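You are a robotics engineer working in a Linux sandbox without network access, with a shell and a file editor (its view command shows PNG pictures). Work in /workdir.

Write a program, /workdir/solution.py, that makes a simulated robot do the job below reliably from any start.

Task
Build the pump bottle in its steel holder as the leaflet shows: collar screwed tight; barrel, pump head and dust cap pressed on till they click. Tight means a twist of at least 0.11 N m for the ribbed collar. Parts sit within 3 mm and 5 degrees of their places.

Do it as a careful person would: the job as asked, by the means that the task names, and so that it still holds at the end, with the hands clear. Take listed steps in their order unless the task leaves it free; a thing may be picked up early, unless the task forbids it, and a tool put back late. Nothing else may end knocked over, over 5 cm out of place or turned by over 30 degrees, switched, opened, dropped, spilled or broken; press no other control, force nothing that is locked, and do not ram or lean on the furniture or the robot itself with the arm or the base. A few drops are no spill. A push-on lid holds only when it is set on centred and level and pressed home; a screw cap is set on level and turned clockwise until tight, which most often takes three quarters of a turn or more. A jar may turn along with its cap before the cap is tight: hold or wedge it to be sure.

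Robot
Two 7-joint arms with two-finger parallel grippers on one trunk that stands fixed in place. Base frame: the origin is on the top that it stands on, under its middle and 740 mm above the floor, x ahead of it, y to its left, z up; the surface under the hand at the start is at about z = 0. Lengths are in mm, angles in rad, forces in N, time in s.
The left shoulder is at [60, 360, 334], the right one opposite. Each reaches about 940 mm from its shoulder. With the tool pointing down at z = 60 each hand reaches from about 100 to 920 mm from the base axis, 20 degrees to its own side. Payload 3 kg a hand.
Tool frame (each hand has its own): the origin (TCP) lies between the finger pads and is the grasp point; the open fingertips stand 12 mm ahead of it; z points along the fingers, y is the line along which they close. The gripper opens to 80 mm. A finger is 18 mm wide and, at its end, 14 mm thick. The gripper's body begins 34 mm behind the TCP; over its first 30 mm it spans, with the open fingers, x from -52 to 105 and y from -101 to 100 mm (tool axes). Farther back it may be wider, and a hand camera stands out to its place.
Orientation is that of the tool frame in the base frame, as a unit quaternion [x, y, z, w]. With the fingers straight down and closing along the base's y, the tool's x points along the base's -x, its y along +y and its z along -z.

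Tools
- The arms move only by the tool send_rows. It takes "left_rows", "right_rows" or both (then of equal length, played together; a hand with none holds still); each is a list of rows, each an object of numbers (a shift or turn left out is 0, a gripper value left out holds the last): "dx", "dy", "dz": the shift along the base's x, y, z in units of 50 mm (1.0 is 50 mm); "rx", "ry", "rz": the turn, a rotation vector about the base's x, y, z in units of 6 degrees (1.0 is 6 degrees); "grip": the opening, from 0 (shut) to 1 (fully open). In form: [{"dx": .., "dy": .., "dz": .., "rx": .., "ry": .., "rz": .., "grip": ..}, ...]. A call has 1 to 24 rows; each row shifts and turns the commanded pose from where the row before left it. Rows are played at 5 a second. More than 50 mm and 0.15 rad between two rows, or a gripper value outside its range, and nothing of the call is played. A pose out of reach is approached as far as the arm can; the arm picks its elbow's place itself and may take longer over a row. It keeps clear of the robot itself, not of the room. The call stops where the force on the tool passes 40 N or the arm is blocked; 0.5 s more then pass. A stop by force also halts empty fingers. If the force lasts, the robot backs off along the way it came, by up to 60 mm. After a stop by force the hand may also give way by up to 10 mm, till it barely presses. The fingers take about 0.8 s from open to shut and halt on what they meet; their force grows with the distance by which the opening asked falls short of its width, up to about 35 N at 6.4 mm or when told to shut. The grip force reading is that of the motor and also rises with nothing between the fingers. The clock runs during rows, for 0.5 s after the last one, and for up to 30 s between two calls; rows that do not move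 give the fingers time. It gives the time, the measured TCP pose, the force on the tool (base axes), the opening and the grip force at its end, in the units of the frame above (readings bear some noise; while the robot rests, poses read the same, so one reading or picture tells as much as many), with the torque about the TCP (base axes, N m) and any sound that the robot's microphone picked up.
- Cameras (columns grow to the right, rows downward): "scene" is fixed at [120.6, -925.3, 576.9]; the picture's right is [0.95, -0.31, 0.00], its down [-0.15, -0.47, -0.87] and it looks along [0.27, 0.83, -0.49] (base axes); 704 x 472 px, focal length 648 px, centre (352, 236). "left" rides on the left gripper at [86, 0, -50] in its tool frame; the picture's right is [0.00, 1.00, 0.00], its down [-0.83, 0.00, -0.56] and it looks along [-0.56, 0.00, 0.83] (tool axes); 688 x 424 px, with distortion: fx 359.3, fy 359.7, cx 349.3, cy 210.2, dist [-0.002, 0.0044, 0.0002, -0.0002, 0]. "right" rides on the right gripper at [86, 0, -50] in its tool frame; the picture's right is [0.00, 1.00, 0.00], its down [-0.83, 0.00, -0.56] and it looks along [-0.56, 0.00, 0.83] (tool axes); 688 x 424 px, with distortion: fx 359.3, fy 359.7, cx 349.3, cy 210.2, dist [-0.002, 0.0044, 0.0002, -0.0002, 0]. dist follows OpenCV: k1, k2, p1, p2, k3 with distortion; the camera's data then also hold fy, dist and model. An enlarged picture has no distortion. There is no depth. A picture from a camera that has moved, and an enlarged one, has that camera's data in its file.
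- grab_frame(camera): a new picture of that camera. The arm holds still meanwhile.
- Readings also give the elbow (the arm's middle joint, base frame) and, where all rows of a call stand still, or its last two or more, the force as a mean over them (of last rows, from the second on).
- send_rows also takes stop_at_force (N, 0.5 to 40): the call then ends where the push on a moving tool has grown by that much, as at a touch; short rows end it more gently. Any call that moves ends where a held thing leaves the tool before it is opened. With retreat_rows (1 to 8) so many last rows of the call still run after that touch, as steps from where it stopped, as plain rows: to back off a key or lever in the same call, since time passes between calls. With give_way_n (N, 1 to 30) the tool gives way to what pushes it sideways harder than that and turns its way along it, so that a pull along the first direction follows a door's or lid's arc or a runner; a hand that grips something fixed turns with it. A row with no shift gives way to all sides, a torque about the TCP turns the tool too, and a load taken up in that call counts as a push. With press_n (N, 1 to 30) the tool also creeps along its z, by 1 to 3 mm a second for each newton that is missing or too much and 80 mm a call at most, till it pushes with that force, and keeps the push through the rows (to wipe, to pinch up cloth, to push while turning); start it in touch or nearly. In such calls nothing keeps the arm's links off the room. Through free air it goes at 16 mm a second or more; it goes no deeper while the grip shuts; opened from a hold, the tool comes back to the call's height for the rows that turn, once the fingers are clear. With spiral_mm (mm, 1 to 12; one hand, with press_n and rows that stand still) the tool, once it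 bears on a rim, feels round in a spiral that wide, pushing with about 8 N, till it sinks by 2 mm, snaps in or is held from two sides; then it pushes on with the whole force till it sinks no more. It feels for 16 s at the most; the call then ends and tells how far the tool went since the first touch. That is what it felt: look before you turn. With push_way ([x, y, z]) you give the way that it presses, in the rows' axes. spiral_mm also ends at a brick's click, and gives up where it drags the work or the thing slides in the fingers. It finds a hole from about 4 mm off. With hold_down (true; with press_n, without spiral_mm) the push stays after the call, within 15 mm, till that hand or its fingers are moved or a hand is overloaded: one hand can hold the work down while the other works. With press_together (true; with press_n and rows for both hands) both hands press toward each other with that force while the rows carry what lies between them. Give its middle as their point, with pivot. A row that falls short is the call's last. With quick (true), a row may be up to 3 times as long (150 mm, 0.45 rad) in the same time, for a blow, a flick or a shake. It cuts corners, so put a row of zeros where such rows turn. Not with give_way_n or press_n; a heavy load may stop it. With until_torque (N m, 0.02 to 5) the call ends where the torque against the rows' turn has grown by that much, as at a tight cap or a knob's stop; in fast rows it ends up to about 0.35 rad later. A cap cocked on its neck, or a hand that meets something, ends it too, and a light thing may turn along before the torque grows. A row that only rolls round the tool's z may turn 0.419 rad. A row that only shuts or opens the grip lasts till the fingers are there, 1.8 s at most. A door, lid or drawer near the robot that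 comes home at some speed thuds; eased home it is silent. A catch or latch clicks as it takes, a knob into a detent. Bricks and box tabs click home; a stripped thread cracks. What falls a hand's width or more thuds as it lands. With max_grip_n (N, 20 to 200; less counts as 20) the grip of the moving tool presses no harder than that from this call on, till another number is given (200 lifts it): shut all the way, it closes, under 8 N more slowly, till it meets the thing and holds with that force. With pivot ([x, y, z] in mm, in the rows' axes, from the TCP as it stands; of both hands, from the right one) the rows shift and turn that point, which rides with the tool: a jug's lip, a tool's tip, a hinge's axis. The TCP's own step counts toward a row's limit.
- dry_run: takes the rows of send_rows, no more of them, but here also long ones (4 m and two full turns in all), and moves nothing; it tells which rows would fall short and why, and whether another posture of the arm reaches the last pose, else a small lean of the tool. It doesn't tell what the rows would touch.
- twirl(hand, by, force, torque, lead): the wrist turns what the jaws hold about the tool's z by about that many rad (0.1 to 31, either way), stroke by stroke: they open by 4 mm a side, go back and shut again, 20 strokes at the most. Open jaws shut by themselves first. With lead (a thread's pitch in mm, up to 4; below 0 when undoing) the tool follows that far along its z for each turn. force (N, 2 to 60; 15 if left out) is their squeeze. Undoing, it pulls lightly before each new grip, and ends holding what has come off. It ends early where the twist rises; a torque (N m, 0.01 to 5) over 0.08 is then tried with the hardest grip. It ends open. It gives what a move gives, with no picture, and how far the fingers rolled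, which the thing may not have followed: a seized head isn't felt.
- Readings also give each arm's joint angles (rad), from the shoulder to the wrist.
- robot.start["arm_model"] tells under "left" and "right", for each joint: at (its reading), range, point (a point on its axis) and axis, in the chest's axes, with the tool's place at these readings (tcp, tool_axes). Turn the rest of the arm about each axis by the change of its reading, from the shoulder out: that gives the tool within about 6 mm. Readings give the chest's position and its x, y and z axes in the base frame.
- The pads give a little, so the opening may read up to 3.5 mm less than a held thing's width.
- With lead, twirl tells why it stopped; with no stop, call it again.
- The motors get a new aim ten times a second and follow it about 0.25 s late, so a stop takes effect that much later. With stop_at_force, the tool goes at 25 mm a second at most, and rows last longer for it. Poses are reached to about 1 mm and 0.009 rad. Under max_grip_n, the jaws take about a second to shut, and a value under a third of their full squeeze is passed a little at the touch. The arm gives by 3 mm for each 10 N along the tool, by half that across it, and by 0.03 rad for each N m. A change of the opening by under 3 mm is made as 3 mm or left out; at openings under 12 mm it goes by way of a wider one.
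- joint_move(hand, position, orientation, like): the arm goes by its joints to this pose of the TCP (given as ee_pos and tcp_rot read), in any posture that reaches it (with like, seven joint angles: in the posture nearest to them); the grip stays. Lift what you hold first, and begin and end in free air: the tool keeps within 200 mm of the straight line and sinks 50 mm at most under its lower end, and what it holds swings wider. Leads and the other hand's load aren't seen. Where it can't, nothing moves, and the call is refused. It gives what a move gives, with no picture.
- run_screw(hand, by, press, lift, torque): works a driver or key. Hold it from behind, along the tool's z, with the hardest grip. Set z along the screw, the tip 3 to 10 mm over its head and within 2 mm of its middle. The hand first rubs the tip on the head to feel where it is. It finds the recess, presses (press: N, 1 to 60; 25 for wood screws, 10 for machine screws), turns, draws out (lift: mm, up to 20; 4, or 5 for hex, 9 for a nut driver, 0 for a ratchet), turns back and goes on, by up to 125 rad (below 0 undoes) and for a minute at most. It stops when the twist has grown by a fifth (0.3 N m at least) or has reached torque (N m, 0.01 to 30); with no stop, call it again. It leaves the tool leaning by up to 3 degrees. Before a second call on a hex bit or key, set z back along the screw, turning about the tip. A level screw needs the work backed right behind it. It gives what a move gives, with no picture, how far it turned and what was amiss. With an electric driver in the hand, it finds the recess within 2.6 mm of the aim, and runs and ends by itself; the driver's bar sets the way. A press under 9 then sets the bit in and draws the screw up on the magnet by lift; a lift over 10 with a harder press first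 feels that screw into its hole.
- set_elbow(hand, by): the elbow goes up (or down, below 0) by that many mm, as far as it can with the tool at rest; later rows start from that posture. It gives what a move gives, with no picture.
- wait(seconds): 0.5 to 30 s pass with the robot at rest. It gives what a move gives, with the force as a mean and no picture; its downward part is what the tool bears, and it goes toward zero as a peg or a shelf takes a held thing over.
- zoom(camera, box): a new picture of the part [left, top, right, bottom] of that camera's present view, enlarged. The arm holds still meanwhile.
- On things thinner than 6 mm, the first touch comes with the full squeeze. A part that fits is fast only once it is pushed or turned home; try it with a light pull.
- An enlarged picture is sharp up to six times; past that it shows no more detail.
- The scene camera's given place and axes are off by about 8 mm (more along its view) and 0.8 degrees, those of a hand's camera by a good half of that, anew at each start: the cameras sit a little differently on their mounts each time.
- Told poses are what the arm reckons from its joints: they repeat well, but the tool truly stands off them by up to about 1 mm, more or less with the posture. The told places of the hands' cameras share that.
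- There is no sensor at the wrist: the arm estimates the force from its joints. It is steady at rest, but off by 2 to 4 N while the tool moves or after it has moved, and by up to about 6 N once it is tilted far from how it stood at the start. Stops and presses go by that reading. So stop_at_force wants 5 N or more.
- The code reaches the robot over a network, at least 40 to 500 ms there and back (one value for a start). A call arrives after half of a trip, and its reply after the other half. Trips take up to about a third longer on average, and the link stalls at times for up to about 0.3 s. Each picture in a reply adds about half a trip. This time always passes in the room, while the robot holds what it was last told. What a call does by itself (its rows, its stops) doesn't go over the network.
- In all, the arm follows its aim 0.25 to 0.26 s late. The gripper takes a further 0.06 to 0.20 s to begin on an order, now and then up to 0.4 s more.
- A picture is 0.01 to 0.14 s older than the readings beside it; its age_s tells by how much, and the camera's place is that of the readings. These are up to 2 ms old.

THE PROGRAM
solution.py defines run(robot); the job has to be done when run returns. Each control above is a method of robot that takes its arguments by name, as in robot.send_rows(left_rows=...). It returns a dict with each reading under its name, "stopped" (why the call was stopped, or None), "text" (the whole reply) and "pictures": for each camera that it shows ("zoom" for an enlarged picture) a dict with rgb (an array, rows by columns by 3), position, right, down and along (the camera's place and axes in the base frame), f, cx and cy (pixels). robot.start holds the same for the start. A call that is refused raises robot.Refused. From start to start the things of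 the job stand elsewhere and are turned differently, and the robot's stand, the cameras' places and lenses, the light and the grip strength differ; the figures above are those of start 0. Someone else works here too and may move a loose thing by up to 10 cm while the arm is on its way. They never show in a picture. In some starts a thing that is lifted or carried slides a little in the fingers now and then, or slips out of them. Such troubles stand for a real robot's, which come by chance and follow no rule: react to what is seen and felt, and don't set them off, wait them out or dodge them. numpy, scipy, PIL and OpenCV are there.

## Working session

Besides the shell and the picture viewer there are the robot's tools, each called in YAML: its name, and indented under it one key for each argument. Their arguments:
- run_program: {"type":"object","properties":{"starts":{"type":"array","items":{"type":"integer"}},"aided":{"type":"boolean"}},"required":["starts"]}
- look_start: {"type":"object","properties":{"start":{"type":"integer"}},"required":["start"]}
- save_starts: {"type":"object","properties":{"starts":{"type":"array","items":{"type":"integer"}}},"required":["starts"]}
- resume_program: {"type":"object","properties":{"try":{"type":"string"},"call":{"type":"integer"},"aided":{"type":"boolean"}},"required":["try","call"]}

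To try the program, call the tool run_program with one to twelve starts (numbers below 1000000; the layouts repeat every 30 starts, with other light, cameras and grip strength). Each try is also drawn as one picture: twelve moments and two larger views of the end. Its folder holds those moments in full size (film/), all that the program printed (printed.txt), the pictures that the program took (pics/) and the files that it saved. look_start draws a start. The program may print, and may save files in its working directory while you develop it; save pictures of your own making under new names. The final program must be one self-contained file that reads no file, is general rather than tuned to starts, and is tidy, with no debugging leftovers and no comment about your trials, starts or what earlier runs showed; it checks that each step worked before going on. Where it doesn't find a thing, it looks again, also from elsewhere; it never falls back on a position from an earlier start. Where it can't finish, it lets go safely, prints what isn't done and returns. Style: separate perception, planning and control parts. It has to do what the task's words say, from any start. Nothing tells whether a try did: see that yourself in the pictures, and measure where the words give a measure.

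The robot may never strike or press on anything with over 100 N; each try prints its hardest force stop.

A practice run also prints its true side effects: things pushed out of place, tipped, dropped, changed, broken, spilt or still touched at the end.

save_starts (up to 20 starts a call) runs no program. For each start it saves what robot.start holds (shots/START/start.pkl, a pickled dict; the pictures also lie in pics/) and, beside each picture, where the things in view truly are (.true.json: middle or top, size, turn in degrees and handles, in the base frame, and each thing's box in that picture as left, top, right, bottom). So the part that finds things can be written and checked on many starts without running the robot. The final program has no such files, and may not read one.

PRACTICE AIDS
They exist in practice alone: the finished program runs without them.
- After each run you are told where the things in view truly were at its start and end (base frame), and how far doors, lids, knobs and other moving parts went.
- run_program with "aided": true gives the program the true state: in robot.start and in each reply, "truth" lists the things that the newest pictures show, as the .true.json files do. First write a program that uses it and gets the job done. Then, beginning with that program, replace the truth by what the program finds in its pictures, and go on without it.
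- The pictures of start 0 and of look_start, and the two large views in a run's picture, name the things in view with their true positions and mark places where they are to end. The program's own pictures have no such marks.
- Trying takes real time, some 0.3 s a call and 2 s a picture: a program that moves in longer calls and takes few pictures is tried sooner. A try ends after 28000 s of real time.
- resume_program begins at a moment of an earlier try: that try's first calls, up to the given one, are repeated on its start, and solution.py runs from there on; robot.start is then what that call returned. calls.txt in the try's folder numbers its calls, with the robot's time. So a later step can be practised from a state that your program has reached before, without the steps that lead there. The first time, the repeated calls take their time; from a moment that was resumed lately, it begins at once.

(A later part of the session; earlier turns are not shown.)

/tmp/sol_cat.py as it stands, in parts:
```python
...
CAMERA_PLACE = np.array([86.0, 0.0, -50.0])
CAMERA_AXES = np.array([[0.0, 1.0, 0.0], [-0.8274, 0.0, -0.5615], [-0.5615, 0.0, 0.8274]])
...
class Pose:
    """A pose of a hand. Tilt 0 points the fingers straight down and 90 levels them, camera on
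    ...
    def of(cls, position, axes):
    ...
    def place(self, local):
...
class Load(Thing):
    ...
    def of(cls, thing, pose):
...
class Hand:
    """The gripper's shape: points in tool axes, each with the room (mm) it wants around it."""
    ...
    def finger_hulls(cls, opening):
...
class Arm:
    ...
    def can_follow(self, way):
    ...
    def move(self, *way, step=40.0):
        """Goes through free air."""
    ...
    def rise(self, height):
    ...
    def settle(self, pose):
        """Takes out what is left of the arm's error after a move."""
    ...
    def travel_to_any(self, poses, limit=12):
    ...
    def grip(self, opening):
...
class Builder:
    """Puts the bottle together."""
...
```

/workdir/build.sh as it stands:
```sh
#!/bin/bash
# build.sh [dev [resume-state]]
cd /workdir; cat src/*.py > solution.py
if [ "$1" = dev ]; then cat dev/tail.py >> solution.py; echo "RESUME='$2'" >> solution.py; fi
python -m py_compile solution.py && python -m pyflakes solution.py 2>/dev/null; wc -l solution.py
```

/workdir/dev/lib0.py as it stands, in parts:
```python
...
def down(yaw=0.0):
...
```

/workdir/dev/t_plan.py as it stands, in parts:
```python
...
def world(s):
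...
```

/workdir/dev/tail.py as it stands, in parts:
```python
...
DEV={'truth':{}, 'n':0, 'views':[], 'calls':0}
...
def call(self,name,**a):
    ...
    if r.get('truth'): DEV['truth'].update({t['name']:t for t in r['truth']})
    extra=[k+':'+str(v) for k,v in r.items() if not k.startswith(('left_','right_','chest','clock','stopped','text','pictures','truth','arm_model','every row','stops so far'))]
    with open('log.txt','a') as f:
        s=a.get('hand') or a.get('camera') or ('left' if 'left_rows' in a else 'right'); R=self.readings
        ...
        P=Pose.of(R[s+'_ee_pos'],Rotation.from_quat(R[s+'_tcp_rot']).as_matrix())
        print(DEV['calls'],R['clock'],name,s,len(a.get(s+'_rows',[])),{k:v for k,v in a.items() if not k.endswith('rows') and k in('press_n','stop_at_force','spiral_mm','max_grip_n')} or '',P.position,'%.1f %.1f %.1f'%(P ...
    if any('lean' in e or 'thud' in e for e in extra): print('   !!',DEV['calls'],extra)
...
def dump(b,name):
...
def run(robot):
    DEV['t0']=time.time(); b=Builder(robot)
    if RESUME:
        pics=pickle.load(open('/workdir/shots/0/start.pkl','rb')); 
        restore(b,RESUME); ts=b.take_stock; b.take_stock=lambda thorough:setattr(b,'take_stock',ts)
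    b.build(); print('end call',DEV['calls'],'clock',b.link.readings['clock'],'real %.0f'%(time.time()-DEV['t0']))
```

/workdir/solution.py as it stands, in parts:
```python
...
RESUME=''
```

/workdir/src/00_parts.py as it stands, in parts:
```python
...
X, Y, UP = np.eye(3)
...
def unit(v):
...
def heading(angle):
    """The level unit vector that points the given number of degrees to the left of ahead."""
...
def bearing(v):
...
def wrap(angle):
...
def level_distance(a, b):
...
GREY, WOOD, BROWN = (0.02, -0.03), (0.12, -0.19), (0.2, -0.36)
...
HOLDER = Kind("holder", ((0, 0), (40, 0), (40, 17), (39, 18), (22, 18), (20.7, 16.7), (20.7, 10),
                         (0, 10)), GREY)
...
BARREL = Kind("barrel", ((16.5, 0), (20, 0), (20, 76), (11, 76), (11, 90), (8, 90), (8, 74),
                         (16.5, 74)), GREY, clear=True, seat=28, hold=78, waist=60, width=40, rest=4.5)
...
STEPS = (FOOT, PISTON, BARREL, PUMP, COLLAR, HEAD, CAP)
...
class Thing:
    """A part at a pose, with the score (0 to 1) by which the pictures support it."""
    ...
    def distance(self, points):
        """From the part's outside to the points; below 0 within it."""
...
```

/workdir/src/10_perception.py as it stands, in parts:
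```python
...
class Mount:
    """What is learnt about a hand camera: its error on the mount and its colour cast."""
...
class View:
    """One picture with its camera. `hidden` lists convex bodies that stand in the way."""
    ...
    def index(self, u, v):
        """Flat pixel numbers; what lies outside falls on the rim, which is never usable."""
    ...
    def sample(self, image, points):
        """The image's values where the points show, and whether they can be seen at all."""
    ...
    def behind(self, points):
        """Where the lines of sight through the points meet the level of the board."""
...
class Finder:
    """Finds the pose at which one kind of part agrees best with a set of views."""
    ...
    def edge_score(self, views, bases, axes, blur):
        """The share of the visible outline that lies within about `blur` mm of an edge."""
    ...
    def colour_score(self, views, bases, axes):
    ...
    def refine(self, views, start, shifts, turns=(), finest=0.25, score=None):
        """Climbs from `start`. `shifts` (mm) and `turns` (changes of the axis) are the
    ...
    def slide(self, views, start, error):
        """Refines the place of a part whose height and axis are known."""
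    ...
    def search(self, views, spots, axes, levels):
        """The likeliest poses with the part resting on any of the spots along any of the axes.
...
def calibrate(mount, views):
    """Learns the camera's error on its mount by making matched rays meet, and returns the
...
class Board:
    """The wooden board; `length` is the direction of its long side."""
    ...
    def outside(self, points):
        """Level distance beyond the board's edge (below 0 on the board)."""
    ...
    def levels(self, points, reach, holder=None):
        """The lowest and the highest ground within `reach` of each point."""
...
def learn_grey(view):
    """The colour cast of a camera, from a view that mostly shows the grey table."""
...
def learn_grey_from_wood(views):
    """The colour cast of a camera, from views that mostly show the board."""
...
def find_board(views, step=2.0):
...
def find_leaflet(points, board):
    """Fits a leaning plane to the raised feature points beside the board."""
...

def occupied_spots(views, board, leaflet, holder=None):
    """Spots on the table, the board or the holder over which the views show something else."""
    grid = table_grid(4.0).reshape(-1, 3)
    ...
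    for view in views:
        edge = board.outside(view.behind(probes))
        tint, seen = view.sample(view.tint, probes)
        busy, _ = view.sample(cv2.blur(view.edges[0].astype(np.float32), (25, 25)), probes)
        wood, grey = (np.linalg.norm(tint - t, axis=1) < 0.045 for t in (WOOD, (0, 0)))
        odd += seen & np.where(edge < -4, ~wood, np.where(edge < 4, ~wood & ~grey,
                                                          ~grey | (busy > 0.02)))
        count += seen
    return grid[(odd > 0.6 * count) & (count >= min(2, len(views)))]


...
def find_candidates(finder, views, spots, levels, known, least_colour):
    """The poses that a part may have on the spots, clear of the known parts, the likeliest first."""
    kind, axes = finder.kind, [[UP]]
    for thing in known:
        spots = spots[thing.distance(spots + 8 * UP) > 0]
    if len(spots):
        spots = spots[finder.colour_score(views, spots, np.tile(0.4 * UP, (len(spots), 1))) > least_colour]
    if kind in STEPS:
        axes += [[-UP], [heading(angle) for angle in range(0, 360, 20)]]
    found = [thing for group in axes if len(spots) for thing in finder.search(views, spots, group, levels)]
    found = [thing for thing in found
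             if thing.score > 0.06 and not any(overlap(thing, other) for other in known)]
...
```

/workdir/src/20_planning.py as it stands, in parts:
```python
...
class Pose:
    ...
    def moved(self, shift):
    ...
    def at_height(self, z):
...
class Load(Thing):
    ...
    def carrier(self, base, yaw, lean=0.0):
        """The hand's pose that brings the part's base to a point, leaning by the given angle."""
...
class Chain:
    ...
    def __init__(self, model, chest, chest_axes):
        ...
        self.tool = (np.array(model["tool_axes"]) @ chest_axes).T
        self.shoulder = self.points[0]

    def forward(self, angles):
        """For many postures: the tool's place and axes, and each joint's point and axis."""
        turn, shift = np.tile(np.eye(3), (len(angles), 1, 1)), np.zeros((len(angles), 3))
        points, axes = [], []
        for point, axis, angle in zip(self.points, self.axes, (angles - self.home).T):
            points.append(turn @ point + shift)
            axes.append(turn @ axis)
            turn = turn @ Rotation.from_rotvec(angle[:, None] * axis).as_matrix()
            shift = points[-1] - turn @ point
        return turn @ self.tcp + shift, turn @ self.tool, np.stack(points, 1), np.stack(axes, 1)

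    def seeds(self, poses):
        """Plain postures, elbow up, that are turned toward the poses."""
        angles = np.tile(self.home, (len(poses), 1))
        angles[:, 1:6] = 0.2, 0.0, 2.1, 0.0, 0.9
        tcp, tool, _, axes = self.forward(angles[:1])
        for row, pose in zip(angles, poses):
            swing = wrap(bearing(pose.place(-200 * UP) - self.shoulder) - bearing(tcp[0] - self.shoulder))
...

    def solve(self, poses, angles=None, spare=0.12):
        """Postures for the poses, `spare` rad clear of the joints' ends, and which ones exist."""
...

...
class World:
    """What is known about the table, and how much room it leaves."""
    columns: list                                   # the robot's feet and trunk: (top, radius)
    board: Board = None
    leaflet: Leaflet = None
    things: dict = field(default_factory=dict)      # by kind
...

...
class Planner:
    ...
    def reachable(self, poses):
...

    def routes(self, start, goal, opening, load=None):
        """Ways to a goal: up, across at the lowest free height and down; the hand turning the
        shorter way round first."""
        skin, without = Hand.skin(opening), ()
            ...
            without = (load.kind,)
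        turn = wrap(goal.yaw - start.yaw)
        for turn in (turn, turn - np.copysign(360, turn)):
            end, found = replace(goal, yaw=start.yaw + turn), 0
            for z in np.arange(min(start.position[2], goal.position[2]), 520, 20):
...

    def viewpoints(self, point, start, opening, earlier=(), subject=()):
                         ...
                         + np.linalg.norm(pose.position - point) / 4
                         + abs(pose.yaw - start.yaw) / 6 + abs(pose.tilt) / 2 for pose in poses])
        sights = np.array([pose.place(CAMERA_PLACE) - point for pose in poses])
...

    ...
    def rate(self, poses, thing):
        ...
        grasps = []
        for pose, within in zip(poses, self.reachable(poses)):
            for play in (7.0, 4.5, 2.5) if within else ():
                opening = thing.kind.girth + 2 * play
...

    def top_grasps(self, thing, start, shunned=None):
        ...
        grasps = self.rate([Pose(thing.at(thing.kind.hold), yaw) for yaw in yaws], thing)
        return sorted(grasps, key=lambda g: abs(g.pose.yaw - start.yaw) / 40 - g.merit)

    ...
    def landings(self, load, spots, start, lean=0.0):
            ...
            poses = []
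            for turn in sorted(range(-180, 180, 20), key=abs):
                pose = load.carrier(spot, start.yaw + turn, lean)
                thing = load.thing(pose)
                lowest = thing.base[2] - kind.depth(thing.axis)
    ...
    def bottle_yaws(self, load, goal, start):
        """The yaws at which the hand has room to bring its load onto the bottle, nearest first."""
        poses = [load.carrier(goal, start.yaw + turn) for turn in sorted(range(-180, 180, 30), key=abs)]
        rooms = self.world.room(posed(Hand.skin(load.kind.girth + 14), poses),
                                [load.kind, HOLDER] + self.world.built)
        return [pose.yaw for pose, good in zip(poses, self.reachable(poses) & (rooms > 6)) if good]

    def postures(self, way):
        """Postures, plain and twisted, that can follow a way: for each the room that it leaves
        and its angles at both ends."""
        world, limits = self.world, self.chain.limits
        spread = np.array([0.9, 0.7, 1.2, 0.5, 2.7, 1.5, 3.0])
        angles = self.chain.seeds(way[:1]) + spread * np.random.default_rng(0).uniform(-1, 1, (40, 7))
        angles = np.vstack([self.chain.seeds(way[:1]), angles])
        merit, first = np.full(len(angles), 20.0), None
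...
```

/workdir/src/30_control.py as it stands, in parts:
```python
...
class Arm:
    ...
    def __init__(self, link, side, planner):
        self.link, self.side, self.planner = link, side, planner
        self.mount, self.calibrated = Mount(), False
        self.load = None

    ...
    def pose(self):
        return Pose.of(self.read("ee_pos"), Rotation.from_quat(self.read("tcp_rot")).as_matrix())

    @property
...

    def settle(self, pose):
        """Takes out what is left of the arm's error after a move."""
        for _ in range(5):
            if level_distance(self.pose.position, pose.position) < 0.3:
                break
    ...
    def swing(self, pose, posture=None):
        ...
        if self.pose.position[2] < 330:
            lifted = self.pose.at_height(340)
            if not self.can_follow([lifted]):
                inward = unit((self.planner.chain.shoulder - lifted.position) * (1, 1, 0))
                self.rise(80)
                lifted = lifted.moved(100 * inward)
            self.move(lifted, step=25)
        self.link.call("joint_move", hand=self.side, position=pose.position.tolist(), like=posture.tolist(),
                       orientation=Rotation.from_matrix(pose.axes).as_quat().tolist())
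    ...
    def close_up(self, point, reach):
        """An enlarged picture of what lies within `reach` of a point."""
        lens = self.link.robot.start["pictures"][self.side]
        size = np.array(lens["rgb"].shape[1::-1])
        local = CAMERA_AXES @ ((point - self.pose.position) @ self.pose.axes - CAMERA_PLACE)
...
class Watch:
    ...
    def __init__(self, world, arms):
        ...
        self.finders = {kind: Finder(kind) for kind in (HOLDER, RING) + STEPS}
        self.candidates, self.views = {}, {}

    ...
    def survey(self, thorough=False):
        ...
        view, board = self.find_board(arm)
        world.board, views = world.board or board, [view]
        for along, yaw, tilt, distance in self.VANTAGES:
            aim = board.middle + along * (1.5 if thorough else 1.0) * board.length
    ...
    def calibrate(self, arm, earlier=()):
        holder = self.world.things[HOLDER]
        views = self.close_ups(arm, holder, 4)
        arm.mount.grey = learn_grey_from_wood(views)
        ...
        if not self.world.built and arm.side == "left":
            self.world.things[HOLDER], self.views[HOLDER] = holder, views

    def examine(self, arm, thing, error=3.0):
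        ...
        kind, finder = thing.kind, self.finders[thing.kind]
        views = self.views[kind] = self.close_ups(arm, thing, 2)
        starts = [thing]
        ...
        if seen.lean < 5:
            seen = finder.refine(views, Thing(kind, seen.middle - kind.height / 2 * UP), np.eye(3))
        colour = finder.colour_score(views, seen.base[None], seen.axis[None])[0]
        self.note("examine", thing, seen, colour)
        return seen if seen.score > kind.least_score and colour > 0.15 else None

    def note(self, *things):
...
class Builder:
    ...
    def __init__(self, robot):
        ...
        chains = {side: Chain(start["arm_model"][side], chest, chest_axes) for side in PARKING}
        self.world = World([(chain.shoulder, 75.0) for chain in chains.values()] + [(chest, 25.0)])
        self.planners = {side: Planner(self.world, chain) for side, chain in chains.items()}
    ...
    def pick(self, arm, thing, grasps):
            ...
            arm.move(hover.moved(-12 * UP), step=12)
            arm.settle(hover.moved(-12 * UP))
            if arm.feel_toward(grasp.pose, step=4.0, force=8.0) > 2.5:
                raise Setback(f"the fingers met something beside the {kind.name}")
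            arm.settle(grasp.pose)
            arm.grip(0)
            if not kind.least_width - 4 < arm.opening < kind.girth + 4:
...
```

View /tmp/m.png

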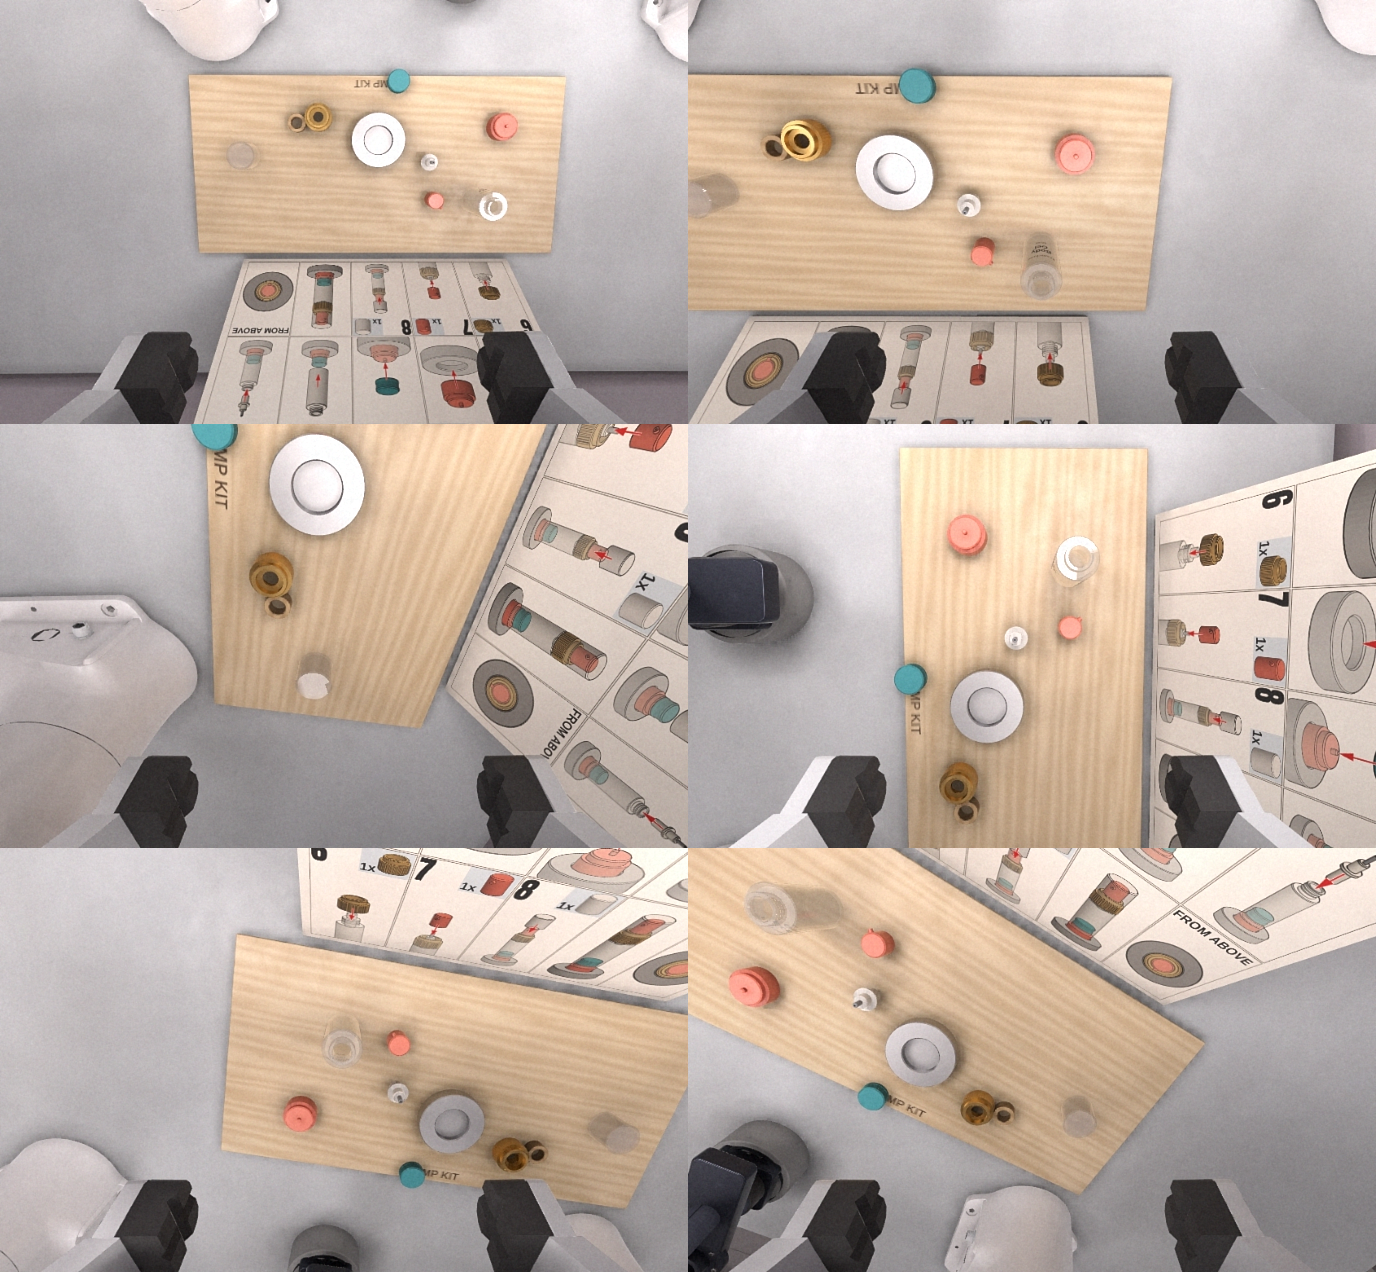

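```bash
cd /workdir && cat runs/025_start22/pics/011_left.json | head -c 700; cat >> dev/P.py <<'EOF'
import json
def load_pic(png):
    j=json.load(open(png[:-4]+'.json')); j['rgb']=cv2.imread(png)[:,:,::-1].copy(); return j
def pose_of_pic(p):
    A=np.array([p['right'],p['down'],p['along']]); u,_,v=np.linalg.svd(A); A=u@v
    axes=A.T@CAMERA_AXES
    u,_,v=np.linalg.svd(axes); axes=u@v
    return Pose.of(np.array(p['position'])-axes@CAMERA_PLACE,axes)
def view_of(png,m,opening=80,board=None):
    p=load_pic(png); P=pose_of_pic(p)
    return View(p,m,[P.place(h) for h in Hand.finger_hulls(opening)],board)
EOF
cat > /tmp/t1.py <<'EOF'
import sys; sys.path.insert(0,'/workdir/dev')
from P import *
m=Mount(); V=[view_of(f,m) for f in sorted(glob.glob('/workdir/runs/025_start22/pics/0[1-3]*_left.png'))[:6]]
m.grey=learn_grey(V[0]); print(m.grey); pts=calibrate(m,V); B=find_board(V); L=find_leaflet(pts,B); print(B,L)
for v in V: v.board=B
print(learn_grey_from_wood(V))
spots=occupied_spots(V,B,L); print(len(spots))
near=spots[np.linalg.norm(spots[:,:2]-(337,30),axis=1)<15]; print(len(near))
F=Finder(BARREL)
b=np.array([[337,30,9.]])
print(F.colour_score(V,b,0.4*UP[None]),F.colour_score(V,b,UP[None]),F.edge_score(V,b,UP[None],2.2),F.edge_score(V,b,UP[None],1))
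for v in V:
    print(v.sample(v.tint,b+np.array([4,10,20,40,60])[:,None]*UP)[0].round(2).tolist(), v.sample(v.tint,b+np.array([[0,-35,0],[0,35,0],[-35,0,0],[35,0,0]]))[0].round(2).tolist())
EOF
python /tmp/t1.py
```

```text
{"position": [273.2, -169.6, 561.3], "right": [0.0005, 1.0, 0.0022], "down": [0.9872, -0.0008, 0.16], "along": [0.16, 0.0021, -0.9872], "f": 359.3, "cx": 349.3, "cy": 210.2, "fy": 359.7, "dist": [-0.002, 0.0044, 0.0002, -0.0002, 0], "model": "radial", "age_s": 0.05}[0.03 0.01]
Board(middle=array([ 288., -120.,    9.]), length=array([0., 1., 0.]), half=array([279., 135.])) Leaflet(foot=array([ 430.46, -131.71,    0.  ]), normal=array([-0.87, -0.01,  0.49]), half_width=np.float64(238.10173765752762), height=270.0)
[0.03 0.01]
9756
0
[0.47] [0.65] [0.31] [0.19]
[[0.10000000149011612, -0.1599999964237213], [0.10000000149011612, -0.1599999964237213], [0.10000000149011612, -0.12999999523162842], [-0.009999999776482582, -0.019999999552965164], [0.07000000029802322, -0.09000000357627869]] [[0.12999999523162842, -0.18000000715255737], [0.05000000074505806, -0.07999999821186066], [0.11999999731779099, -0.17000000178813934], [0.14000000059604645, -0.1899999976158142]]
[[0.11999999731779099, -0.17000000178813934], [0.11999999731779099, -0.18000000715255737], [0.11999999731779099, -0.1599999964237213], [0.10000000149011612, -0.12999999523162842], [0.09000000357627869, -0.11999999731779099]] [[0.14000000059604645, -0.20000000298023224], [0.11999999731779099, -0.1899999976158142], [0.10999999940395355, -0.1899999976158142], [0.10000000149011612, -0.11999999731779099]]
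[[0.10000000149011612, -0.1899999976158142], [0.11999999731779099, -0.20000000298023224], [0.12999999523162842, -0.20999999344348907], [0.12999999523162842, -0.20999999344348907], [0.11999999731779099, -0.20000000298023224]] [[0.12999999523162842, -0.1899999976158142], [0.12999999523162842, -0.20999999344348907], [0.11999999731779099, -0.18000000715255737], [0.12999999523162842, -0.20000000298023224]]
[[0.019999999552965164, -0.05000000074505806], [0.019999999552965164, -0.05000000074505806], [-0.0, -0.029999999329447746], [0.019999999552965164, -0.05999999865889549], [0.10000000149011612, -0.12999999523162842]] [[0.12999999523162842, -0.1899999976158142], [0.03999999910593033, -0.10999999940395355], [0.09000000357627869, -0.18000000715255737], [0.14000000059604645, -0.20000000298023224]]
[[0.07999999821186066, -0.10000000149011612], [0.07999999821186066, -0.09000000357627869], [0.07000000029802322, -0.09000000357627869], [0.07999999821186066, -0.10000000149011612], [0.11999999731779099, -0.18000000715255737]] [[0.15000000596046448, -0.2199999988079071], [0.11999999731779099, -0.1899999976158142], [0.10999999940395355, -0.15000000596046448], [0.14000000059604645, -0.20999999344348907]]
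[[0.10999999940395355, -0.18000000715255737], [0.10999999940395355, -0.18000000715255737], [0.11999999731779099, -0.18000000715255737], [0.11999999731779099, -0.17000000178813934], [0.10000000149011612, -0.12999999523162842]] [[0.14000000059604645, -0.20000000298023224], [0.12999999523162842, -0.20000000298023224], [0.12999999523162842, -0.20000000298023224], [0.14000000059604645, -0.20000000298023224]]
```

```bash
cd /workdir && python - <<'EOF'
import re
def sub(f,a,b,n=1):
    s=open(f).read(); assert s.count(a)>=1,(f,a); assert n!=1 or s.count(a)==1,(f,a,s.count(a)); open(f,'w').write(s.replace(a,b))
open('dev/sub.py','w').write('''def sub(f,a,b,n=1):
    f={'k':'/workdir/src/00_parts.py','v':'/workdir/src/10_perception.py','p':'/workdir/src/20_planning.py','c':'/workdir/src/30_control.py','t':'/workdir/dev/tail.py'}.get(f,f)
    s=open(f).read(); assert s.count(a)>=1,(f,a); assert n!=1 or s.count(a)==1,(f,a,s.count(a)); open(f,'w').write(s.replace(a,b))
''')
exec(open('dev/sub.py').read())
# perception
sub('v','''    """Spots on the table, the board or the holder over which the views show something else."""''','''    """Spots where a part may be: all of the board, and the table where it does not look bare."""''')
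sub('v','''        wood, grey = (np.linalg.norm(tint - t, axis=1) < 0.045 for t in (WOOD, (0, 0)))
        odd += seen & np.where(edge < -4, ~wood, np.where(edge < 4, ~wood & ~grey,
                                                          ~grey | (busy > 0.02)))
        count += seen
    return grid[(odd > 0.6 * count) & (count >= min(2, len(views)))]''','''        odd += seen & ((np.linalg.norm(tint, axis=1) > 0.045) | (busy > 0.02))
        count += seen
    return grid[((odd > 0.6 * count) | (board.outside(grid) < 0)) & (count >= min(2, len(views)))]''')
sub('v','''        edge = board.outside(view.behind(probes))
''','')
sub('v','''    kind, axes = finder.kind, [[UP]]
    for thing in known:
        spots = spots[thing.distance(spots + 8 * UP) > 0]
    if len(spots):
        spots = spots[finder.colour_score(views, spots, np.tile(0.4 * UP, (len(spots), 1))) > least_colour]
    if kind in STEPS:
        axes += [[-UP], [heading(angle) for angle in range(0, 360, 20)]]
    found = [thing for group in axes if len(spots) for thing in finder.search(views, spots, group, levels)]
''','''    kind, found = finder.kind, []
    for thing in known:
        spots = spots[thing.distance(spots + 8 * UP) > 0]
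    postures = [([UP], kind.height), ([-UP], kind.height),
                ([heading(angle) for angle in range(0, 360, 20)], kind.girth)]
    for axes, height in postures if kind in STEPS else postures[:1]:
        colour = finder.colour_score(views, spots, np.tile(height / kind.height * UP, (len(spots), 1)))
        likely = np.argsort(-colour)[:min((colour > least_colour).sum(), 1500)]
        if len(likely):
            found += finder.search(views, spots[likely], axes, levels)
''')
sub('v','def occupied_spots','def possible_spots')
sub('c','occupied_spots','possible_spots',0)
sub('/workdir/dev/t_survey.py','occupied_spots','possible_spots',0)
EOF
python dev/t_survey.py
```

```text
30/[ 1.75  7.13 -1.98][ 1.45  7.53 -3.27] 16602 | fo .42/.13 e.2 l1 | pi .48/.00 e1.0 l2 | co .24/.10 e.3 l1 | he .45/.13 e.9 l1 | ri .20/.00 e.0 l4 | pu .37/.15 e.7 l3 | ba .24/.08 e1.1 l91 y1 | ca .22/.00 e1.2 l0  4 13 s
32/[6.53 .43 3.45][5.89 2.02 .86] 13887 | fo .38/.14 e.2 l1 | pi .49/.00 e.8 l26 | co .23/.11 e.6 l2 | he .44/.00 e1.3 l2 | ri .20/.00 e.0 l3 | pu .42/.14 e.7 l3 | ba .14/.07 e.7 l92 y7 | ca .26/.00 e1.3 l1  4 11 s
33/[-1.18 -3.46 11.44][-1.42 -2.42  9.88] 16124 | fo .40/.12 e.8 l0 | pi .46/.00 e1.7 l4 | co .19/.11 e1.6 l1 | he .47/.00 e2.2 l2 | ri .25/.00 e.0 l2 | pu .37/.12 e.8 l1 | ba .24/.07 e.9 l89 y-2 | ca .19/.00 e.9 l2  4 9 s
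35/[-.99  3.75  .21][-.51  4.   -.95] 16538 | fo .38/.12 e.3 l2 | pi .45/.00 e.8 l3 | co .16/.00 e.6 l2 | he .43/.00 e1.9 l2 | ri .18/.00 e.0 l24 | pu .38/.12 e.7 l4 | ba .19/.08 e.9 l89 y1 | ca .20/.00 e1.6 l2  3 9 s
37/[-1.16  4.15 -3.02][-2.78  5.28 -5.31] 15816 | fo .38/.12 e2.3 l0 | pi .51/.00 e2.8 l2 | co .23/.00 e2.4 l0 | he .45/.00 e2.0 l1 | ri .21/.00 e.0 l4 | pu .40/.07 e2.3 l3 | ba .15/.07 e2.9 l0 | ca .25/.00 e2.2 l1  4 10 s
39/[-.91  .83  5.45][-.2   1.31  5.15] 14023 | fo .40/.13 e1.6 l0 | pi .45/.00 e1.3 l2 | co .25/.00 e1.1 l0 | he .44/.00 e.9 l2 | ri .24/.00 e.0 l2 | pu .39/.18 e1.7 l4 | ba .20/.06 e1.6 l90 y1 | ca .22/.00 e1.9 l2  4 10 s
41/[-2.56 -1.95 -1.42][-1.99 -1.76 -1.97] 15131 | fo .37/.15 e1.4 l0 | pi .47/.00 e1.2 l4 | co .20/.00 e1.1 l5 | he .45/.00 e3.0 l1 | ri .19/.00 e.0 l3 | pu .37/.14 e1.2 l0 | ba .17/.08 e3.7 l90 y1 | ca .22/.00 e1.7 l1  4 10 s
43/[-1.75 -5.45 -4.12][-2.41 -4.05 -5.04] 19579 | fo .36/.13 e1.3 l2 | pi .46/.00 e2.1 l6 | co .22/.00 e2.3 l1 | he .45/.00 e3.0 l2 | ri .20/.00 e.0 l24 | pu .36/.14 e1.9 l4 | ba .20/.00 e.8 l90 y13 | ca .17/.00 e.9 l2  4 10 s
48/[-2.14  2.06  6.85][-1.63  2.79  5.03] 13740 | fo .40/.15 e.9 l0 | pi .32/.00 e2.1 l18 | co .22/.11 e.4 l1 | he .45/.07 e2.7 l1 | ri .19/.00 e.0 l4 | pu .38/.14 e.6 l2 | ba .20/.08 e1.9 l91 y3 | ca .19/.00 e.8 l2  4 10 s
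50/[-5.4   2.35  4.87][-5.71  2.98  3.09] 14106 | fo .34/.11 e.7 l1 | pi .42/.00 e1.3 l7 | co .21/.00 e.7 l4 | he .43/.10 e1.8 l2 | ri .20/.00 e.0 l3 | pu .33/.18 e.2 l4 | ba .19/.07 e2.0 l91 y-19 | ca .20/.00 e1.2 l2  4 10 s
55/[-2.13 -.55  .44][-1.52 -.05 -.27] 13850 | fo .39/.14 e1.4 l1 | pi .47/.00 e.5 l29 | co .17/.10 e1.0 l2 | he .47/.00 e1.5 l3 | ri .25/.00 e.0 l2 | pu .40/.14 e1.4 l2 | ba .20/.08 e1.8 l91 y11 | ca .19/.00 e2.5 l2  4 10 s
56/[-2.44 -3.21 -3.62][-2.35 -2.8  -4.78] 14375 | fo .39/.15 e.8 l0 | pi .44/.00 e1.0 l4 | co .16/.11 e1.3 l2 | he .43/.00 e2.3 l4 | ri .21/.00 e.0 l1 | pu .38/.13 e.3 l3 | ba .17/.06 e2.1 l91 y0 | ca .19/.00 e1.7 l2  4 10 s
```

```bash
cd /workdir && python - <<'EOF'
exec(open('dev/sub.py').read())
sub('p','''        self.shoulder = self.points[0]

''','''        self.shoulder = self.points[0]
        self.plain = np.array([self.home[0], 0.2, 0.0, 2.1, 0.0, 0.9, self.limits[6].mean()])
        tcp, tool, _, axes = self.forward(self.plain[None])
        self.ahead, self.senses = bearing(tcp[0] - self.shoulder), np.sign(axes[0, :, 2])
        self.plain_yaw = Pose.of(tcp[0], tool[0]).yaw

    def swing_to(self, pose):
        """How far the plain posture must be turned at the shoulder to face a pose."""
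        return wrap(bearing(pose.place(-200 * UP) - self.shoulder) - self.ahead)

    def unwound(self, pose, last_joint=None):
        """The same pose, with a yaw that counts the wrist's turns from the middle of its range:
        for the given angle of the last joint, or else for one that is within that range."""
        yaw = self.plain_yaw + self.swing_to(pose)
        if last_joint is not None:
            yaw += self.senses[6] * np.degrees(last_joint - self.plain[6])
        return replace(pose, yaw=yaw + wrap(pose.yaw - yaw))

''')
s=open('src/20_planning.py').read()
a=s.index('        angles = np.tile(self.home, (len(poses), 1))'); b=s.index('    def solve(self')
s=s[:a]+'''        angles = np.tile(self.plain, (len(poses), 1))
        for row, pose in zip(angles, poses):
            swing = self.swing_to(pose)
            row[0] += self.senses[0] * np.radians(swing)
            row[6] += self.senses[6] * np.radians(wrap(pose.yaw - swing - self.plain_yaw))
        return angles

'''+s[b:]
open('src/20_planning.py','w').write(s)
sub('p','''    board: Board = None
''','''    board: Board = field(default_factory=lambda: Board(np.zeros(3), Y, np.full(2, np.inf)))
''')
sub('p','''        """Ways to a goal: up, across at the lowest free height and down; the hand turning the
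        shorter way round first."""''','''        """Ways to a goal: up, across at a free height and down."""''')
sub('p','''        turn = wrap(goal.yaw - start.yaw)
        for turn in (turn, turn - np.copysign(360, turn)):
''','''        turn = self.turn(start, goal)
        for turn in (turn, turn - np.copysign(360, turn))[:1 + (abs(turn) > 150)]:
''')
sub('p','''    def routes(self''','''    def turn(self, start, goal):
        """By how many degrees the hand has to turn, given how far the wrist goes."""
        return self.chain.unwound(goal).yaw - start.yaw

    def routes(self''')
sub('p','abs(pose.yaw - start.yaw) / 6 +','abs(self.turn(start, pose)) / 6 +')
sub('p','abs(g.pose.yaw - start.yaw) / 40 - g.merit','abs(self.turn(start, g.pose)) / 40 - g.merit')
sub('p','''            for turn in sorted(range(-180, 180, 20), key=abs):
                pose = load.carrier(spot, start.yaw + turn, lean)
''','''            for turn in range(-180, 180, 20):
                pose = load.carrier(spot, start.yaw + turn, lean)
''')
sub('p','''            for pose, within in zip(poses, self.reachable(poses)):
                if within and self.clearance(pose, kind.girth + 12''','''            poses.sort(key=lambda pose: abs(self.turn(start, pose)))
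            for pose, within in zip(poses, self.reachable(poses)):
                if within and self.clearance(pose, kind.girth + 12''')
sub('p','''        poses = [load.carrier(goal, start.yaw + turn) for turn in sorted(range(-180, 180, 30), key=abs)]
''','''        poses = sorted((load.carrier(goal, start.yaw + turn) for turn in range(-180, 180, 30)),
                       key=lambda pose: abs(self.turn(start, pose)))
''')
sub('p','''        return [pose.yaw for pose, good in zip(poses, self.reachable(poses) & (rooms > 6)) if good]
''','''        return [pose.yaw for pose, good in zip(poses, self.reachable(poses) & (rooms > 6)) if good]

    def lookouts(self, start, height):
        """Poses high over the table that are near to where the hand is, the nearest first."""
        above = start.at_height(max(height, start.position[2]))
        poses = [above] + [replace(above.moved(distance * heading(angle)), tilt=0.0, roll=0.0)
                           for distance in (80, 180) for angle in range(0, 360, 45)]
        return [above] + [pose for pose, within in zip(poses[1:], self.reachable(poses[1:])) if within]
''')
sub('c','''        return Pose.of(self.read("ee_pos"), Rotation.from_quat(self.read("tcp_rot")).as_matrix())
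''','''        pose = Pose.of(self.read("ee_pos"), Rotation.from_quat(self.read("tcp_rot")).as_matrix())
        return self.planner.chain.unwound(pose, self.read("joint angles")[6])
''')
sub('c','''    def settle(self, pose):
        """Takes out what is left of the arm's error after a move."""
        for _ in range(5):
            if level_distance(self.pose.position, pose.position) < 0.3:''','''    def settle(self, pose, within=0.35):
        """Takes out what is left of the arm's error after a move."""
        for _ in range(6):
            if level_distance(self.pose.position, pose.position) < within:''')
sub('c','''            lifted = self.pose.at_height(340)
            if not self.can_follow([lifted]):
                inward = unit((self.planner.chain.shoulder - lifted.position) * (1, 1, 0))
                self.rise(80)
                lifted = lifted.moved(100 * inward)
            self.move(lifted, step=25)
''','''            self.travel_to_any(self.planner.lookouts(self.pose, 340), limit=17)
''')
sub('c','''            arm.settle(hover.moved(-12 * UP))
''','''            arm.settle(hover.moved(-12 * UP), 0.8)
''')
sub('c','''            arm.settle(grasp.pose)
            arm.grip(0)''','''            arm.settle(grasp.pose, 1.0)
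            arm.grip(0)''')
sub('c','''        lens = self.link.robot.start["pictures"][self.side]
        size =''','''        lens = self.lens
        size =''')
sub('c','''        self.mount, self.calibrated = Mount(), False
''','''        self.lens, self.mount, self.calibrated = link.readings["pictures"][side], Mount(), False
''')
sub('c','''        world.board, views = world.board or board, [view]
''','''        world.board, views = world.board if arm.calibrated else board, [view]
''')
sub('c','''        self.candidates, self.views = {}, {}''','''        self.candidates = {}''')
sub('c','''            self.world.things[HOLDER], self.views[HOLDER] = holder, views''','''            self.world.things[HOLDER] = holder''')
sub('c','views = self.views[kind] = self.close_ups','views = self.close_ups')
sub('c','''            seen = finder.refine(views, Thing(kind, seen.middle - kind.height / 2 * UP), np.eye(3))
''','''            seen = finder.refine(views, Thing(kind, seen.middle - kind.height / 2 * UP), np.eye(3))
            for ground in self.world.board.levels(seen.base, 0.0)[:1]:
                if abs(seen.base[2] - ground) < 2.0:
                    seen = finder.slide(views, Thing(kind, np.r_[seen.base[:2], ground]), 1.0)
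''')
sub('c','''            for ground in self.world.board.levels(seen.base, 0.0)[:1]:
                if abs(seen.base[2] - ground) < 2.0:
                    seen = finder.slide(views, Thing(kind, np.r_[seen.base[:2], ground]), 1.0)
''','''            ground = self.world.board.levels(seen.base, 0.0)[0]
            if abs(seen.base[2] - ground) < 2.0:
                seen = finder.slide(views, Thing(kind, np.r_[seen.base[:2], ground]), 1.0)
''')
sub('c','''World([(chain.shoulder, 75.0) for chain in chains.values()] + [(chest, 25.0)])''','''World([(chain.shoulder + 90 * UP, 75.0) for chain in chains.values()] + [(chest, 25.0)])''')
sub('t','''    DEV['t0']=time.time(); b=Builder(robot)
    if RESUME:
        pics=pickle.load(open('/workdir/shots/0/start.pkl','rb')); 
''','''    DEV['t0']=time.time()
    if RESUME:
        s0=pickle.load(open(RESUME.rsplit('/',1)[0]+'/start.pkl','rb')); robot.start={**s0,**{k:v for k,v in robot.start.items() if k!='pictures'}}
    pickle.dump(robot.start,open('start.pkl','wb'))
    b=Builder(robot)
    if RESUME:
''')
sub('t',"""'every row','stops so far'))]""","""'every row','stops so far','left joints allow','right joints allow','taken')) and 'times; it has' not in k]""")
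sub('t',"""    with open('log.txt','a') as f:""","""    extra=[e[:170] for e in extra]
    with open('log.txt','a') as f:""")
sub('t',"""r.get('stopped') or '',extra""","""(r.get('stopped') or '')[:60],extra""")
EOF
./build.sh dev; grep -n "chain.shoulder\|columns" src/*.py | head
```

```text
1931 solution.py
src/10_perception.py:48:        rows, columns = self.rgb.shape[:2]
src/10_perception.py:49:        return (np.clip(v + 0.5, 0, rows - 1).astype(np.int32) * columns
src/10_perception.py:50:                + np.clip(u + 0.5, 0, columns - 1).astype(np.int32))
src/20_planning.py:198:    columns: list                                   # the robot's feet and trunk: (top, radius)
src/20_planning.py:224:        for top, radius in self.columns:
src/20_planning.py:363:        reach = np.linalg.norm((spots - self.chain.shoulder)[:, :2], axis=1)
src/30_control.py:326:        self.world = World([(chain.shoulder + 90 * UP, 75.0) for chain in chains.values()] + [(chest, 25.0)])
```

run_program:
  starts: [22]
  aided: true

```text
start 22: the program did not end by itself; ended at 377 s after 278 calls; force stops 0; side effects: none; picture: runs/026_start22/film.png
truly, at the start (base frame, mm): steel bottle holder middle [247.0, -120.0, 18.0], turned -90.0 degrees; bottle foot middle [227.0, 64.0, 24.0], turned 114.0 degrees; piston middle [162.0, -91.0, 16.0], turned 65.0 degrees; pump middle [279.0, -45.0, 32.0], turned -55.0 degrees; frosted barrel middle [337.0, 30.0, 54.0], turned -90.0 degrees; ribbed collar middle [214.0, -208.0, 21.0], turned 121.0 degrees; pump head middle [337.0, -33.0, 22.0], turned 131.0 degrees; dust cap middle [270.0, -318.0, 27.0], turned -117.0 degrees; pump bottle leaflet middle [529.0, -120.0, 133.0], turned -90.0 degrees; pump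 kit board middle [287.0, -120.0, 12.0], turned -90.0 degrees
truly, at the end (base frame, mm): steel bottle holder middle [247.0, -120.0, 18.0], turned -90.0 degrees; bottle foot middle [266.0, -108.0, 53.0], turned 126.0 degrees; piston middle [317.0, -74.0, 33.0], turned 162.0 degrees; pump middle [279.0, -45.0, 32.0], turned -55.0 degrees; frosted barrel middle [305.0, -83.0, 38.0], turned -45.0 degrees; ribbed collar middle [214.0, -208.0, 21.0], turned 121.0 degrees; pump head middle [337.0, -33.0, 22.0], turned 131.0 degrees; dust cap middle [270.0, -318.0, 27.0], turned -117.0 degrees; pump kit board middle [287.0, -120.0, 12.0], turned -90.0 degrees; pump bottle leaflet middle [529.0, -120.0, 133.0], turned -90.0 degrees
ap -0.19999999999998863
    142 press 14 [ 247.6 -120.6  141.7] [-0.5  1.  14.1] None
    143 press 20 [ 248.  -121.6  138.9] [-1.7  2.  20.9] snap
Setback: the left hand did not get through: None.
   survey [ 2.42  0.43 -1.72] [-0.84 -0.48  0.12] [0.03 0.01] hol [ 247 -120   18] l0 s0.46 foo [ 247 -119   34] l0 s0.45 pis [ 247 -119   51] l0 s0.33 col [ 214 -208   22] l4 s0.18 hea [336 -34  24] l2 s0.40 rin [ 223 -240   16] l2 s0.18 pum [280 -45  32] l1 s0.39 bar [ 272 -314   55] l7 s0.07 cap [ 270 -318   27] l3 s0.22
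   #14 175 examine piston [ 248.43 -121.31   43.63] d [ 1.25 -1.88  0.63] l0.0 s0.31 x0.17 err [ 0.43 -0.31  0.88]
   #15 181 examine barrel [ 248.11 -120.26   37.67] d [-0.32  1.05 -3.83] l0.0 s0.22 x0.76 err [ 0.11 -0.26  0.67]
-- barrel call 181 clock 237.3 real 263
    187 press gap -0.2684172670134046
    188 press 14 [ 248.5 -121.4  139. ] [ 0.2  2.2 13.7] None
    189 press 20 [ 249.1 -121.7  138.9] [-1.1  2.  20. ] None
    190 press 25 [ 249.1 -122.3  138.8] [-0.5  4.4 26.1] None
    191 press 30 [ 249.4 -122.3  138.7] [-1.8  5.1 29.9] None
    192 press 30 [ 249.4 -122.4  138.7] [-1.7  4.9 29.8] None
Setback: the left hand did not get through: None.
   survey [ 2.42  0.43 -1.72] [-0.84 -0.48  0.12] [0.03 0.01] hol [ 247 -120   18] l0 s0.46 foo [ 247 -119   34] l0 s0.45 pis [ 248 -121   51] l0 s0.31 col [ 215 -208   22] l5 s0.15 hea [337 -34  23] l2 s0.39 rin [ 221 -242   23] l24 s0.17 pum [280 -45  32] l1 s0.39 bar [ 271 -314   55] l8 s0.10 cap [ 271 -319   27] l3 s0.26
   #16 223 examine piston [ 248.   -121.24   44.03] d [ 0.82 -1.82  1.03] l0.0 s0.31 x0.08 err [0.   0.76 1.28]
   #17 229 examine foot [ 247.84 -121.11   18.41] d [ 0.43 -1.29 -0.59] l0.0 s0.25 x0.05 err [ 0.84 -0.11 -1.09]
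-- foot call 229 clock 305.5 real 366
   #18 235 examine foot [ 247.67 -121.05   23.19] d [ 0.27 -1.23  4.19] l0.0 s0.16 x0.05 err [ 0.67 -0.05  3.69]
Setback: the foot is not seen in its place.
   survey [ 2.42  0.43 -1.72] [-0.84 -0.48  0.12] [0.03 0.01] hol [ 247 -120   18] l0 s0.46 foo [340 -42  22] l176 s0.13 col [ 215 -208   21] l2 s0.18 hea [337 -34  24] l1 s0.42 rin [ 223 -239   16] l3 s0.17 pum [280 -45  32] l1 s0.39 bar [ 270 -314   55] l7 s0.08 cap [ 269 -319   26] l3 s0.22
   #19 266 examine foot [ 247.88 -121.3    32.82] d [ 0.48 -1.49 13.82] l0.0 s0.22 x0.00 err [ 0.88 -0.3  13.32]
-- foot call 266 clock 356.1 real 415
   #20 272 examine foot [331.35 -41.9   37.22] d [-9.34  0.11  1.05] l170.0 s0.13 x0.63 err [ 66.42  63.83 -30.06]
```

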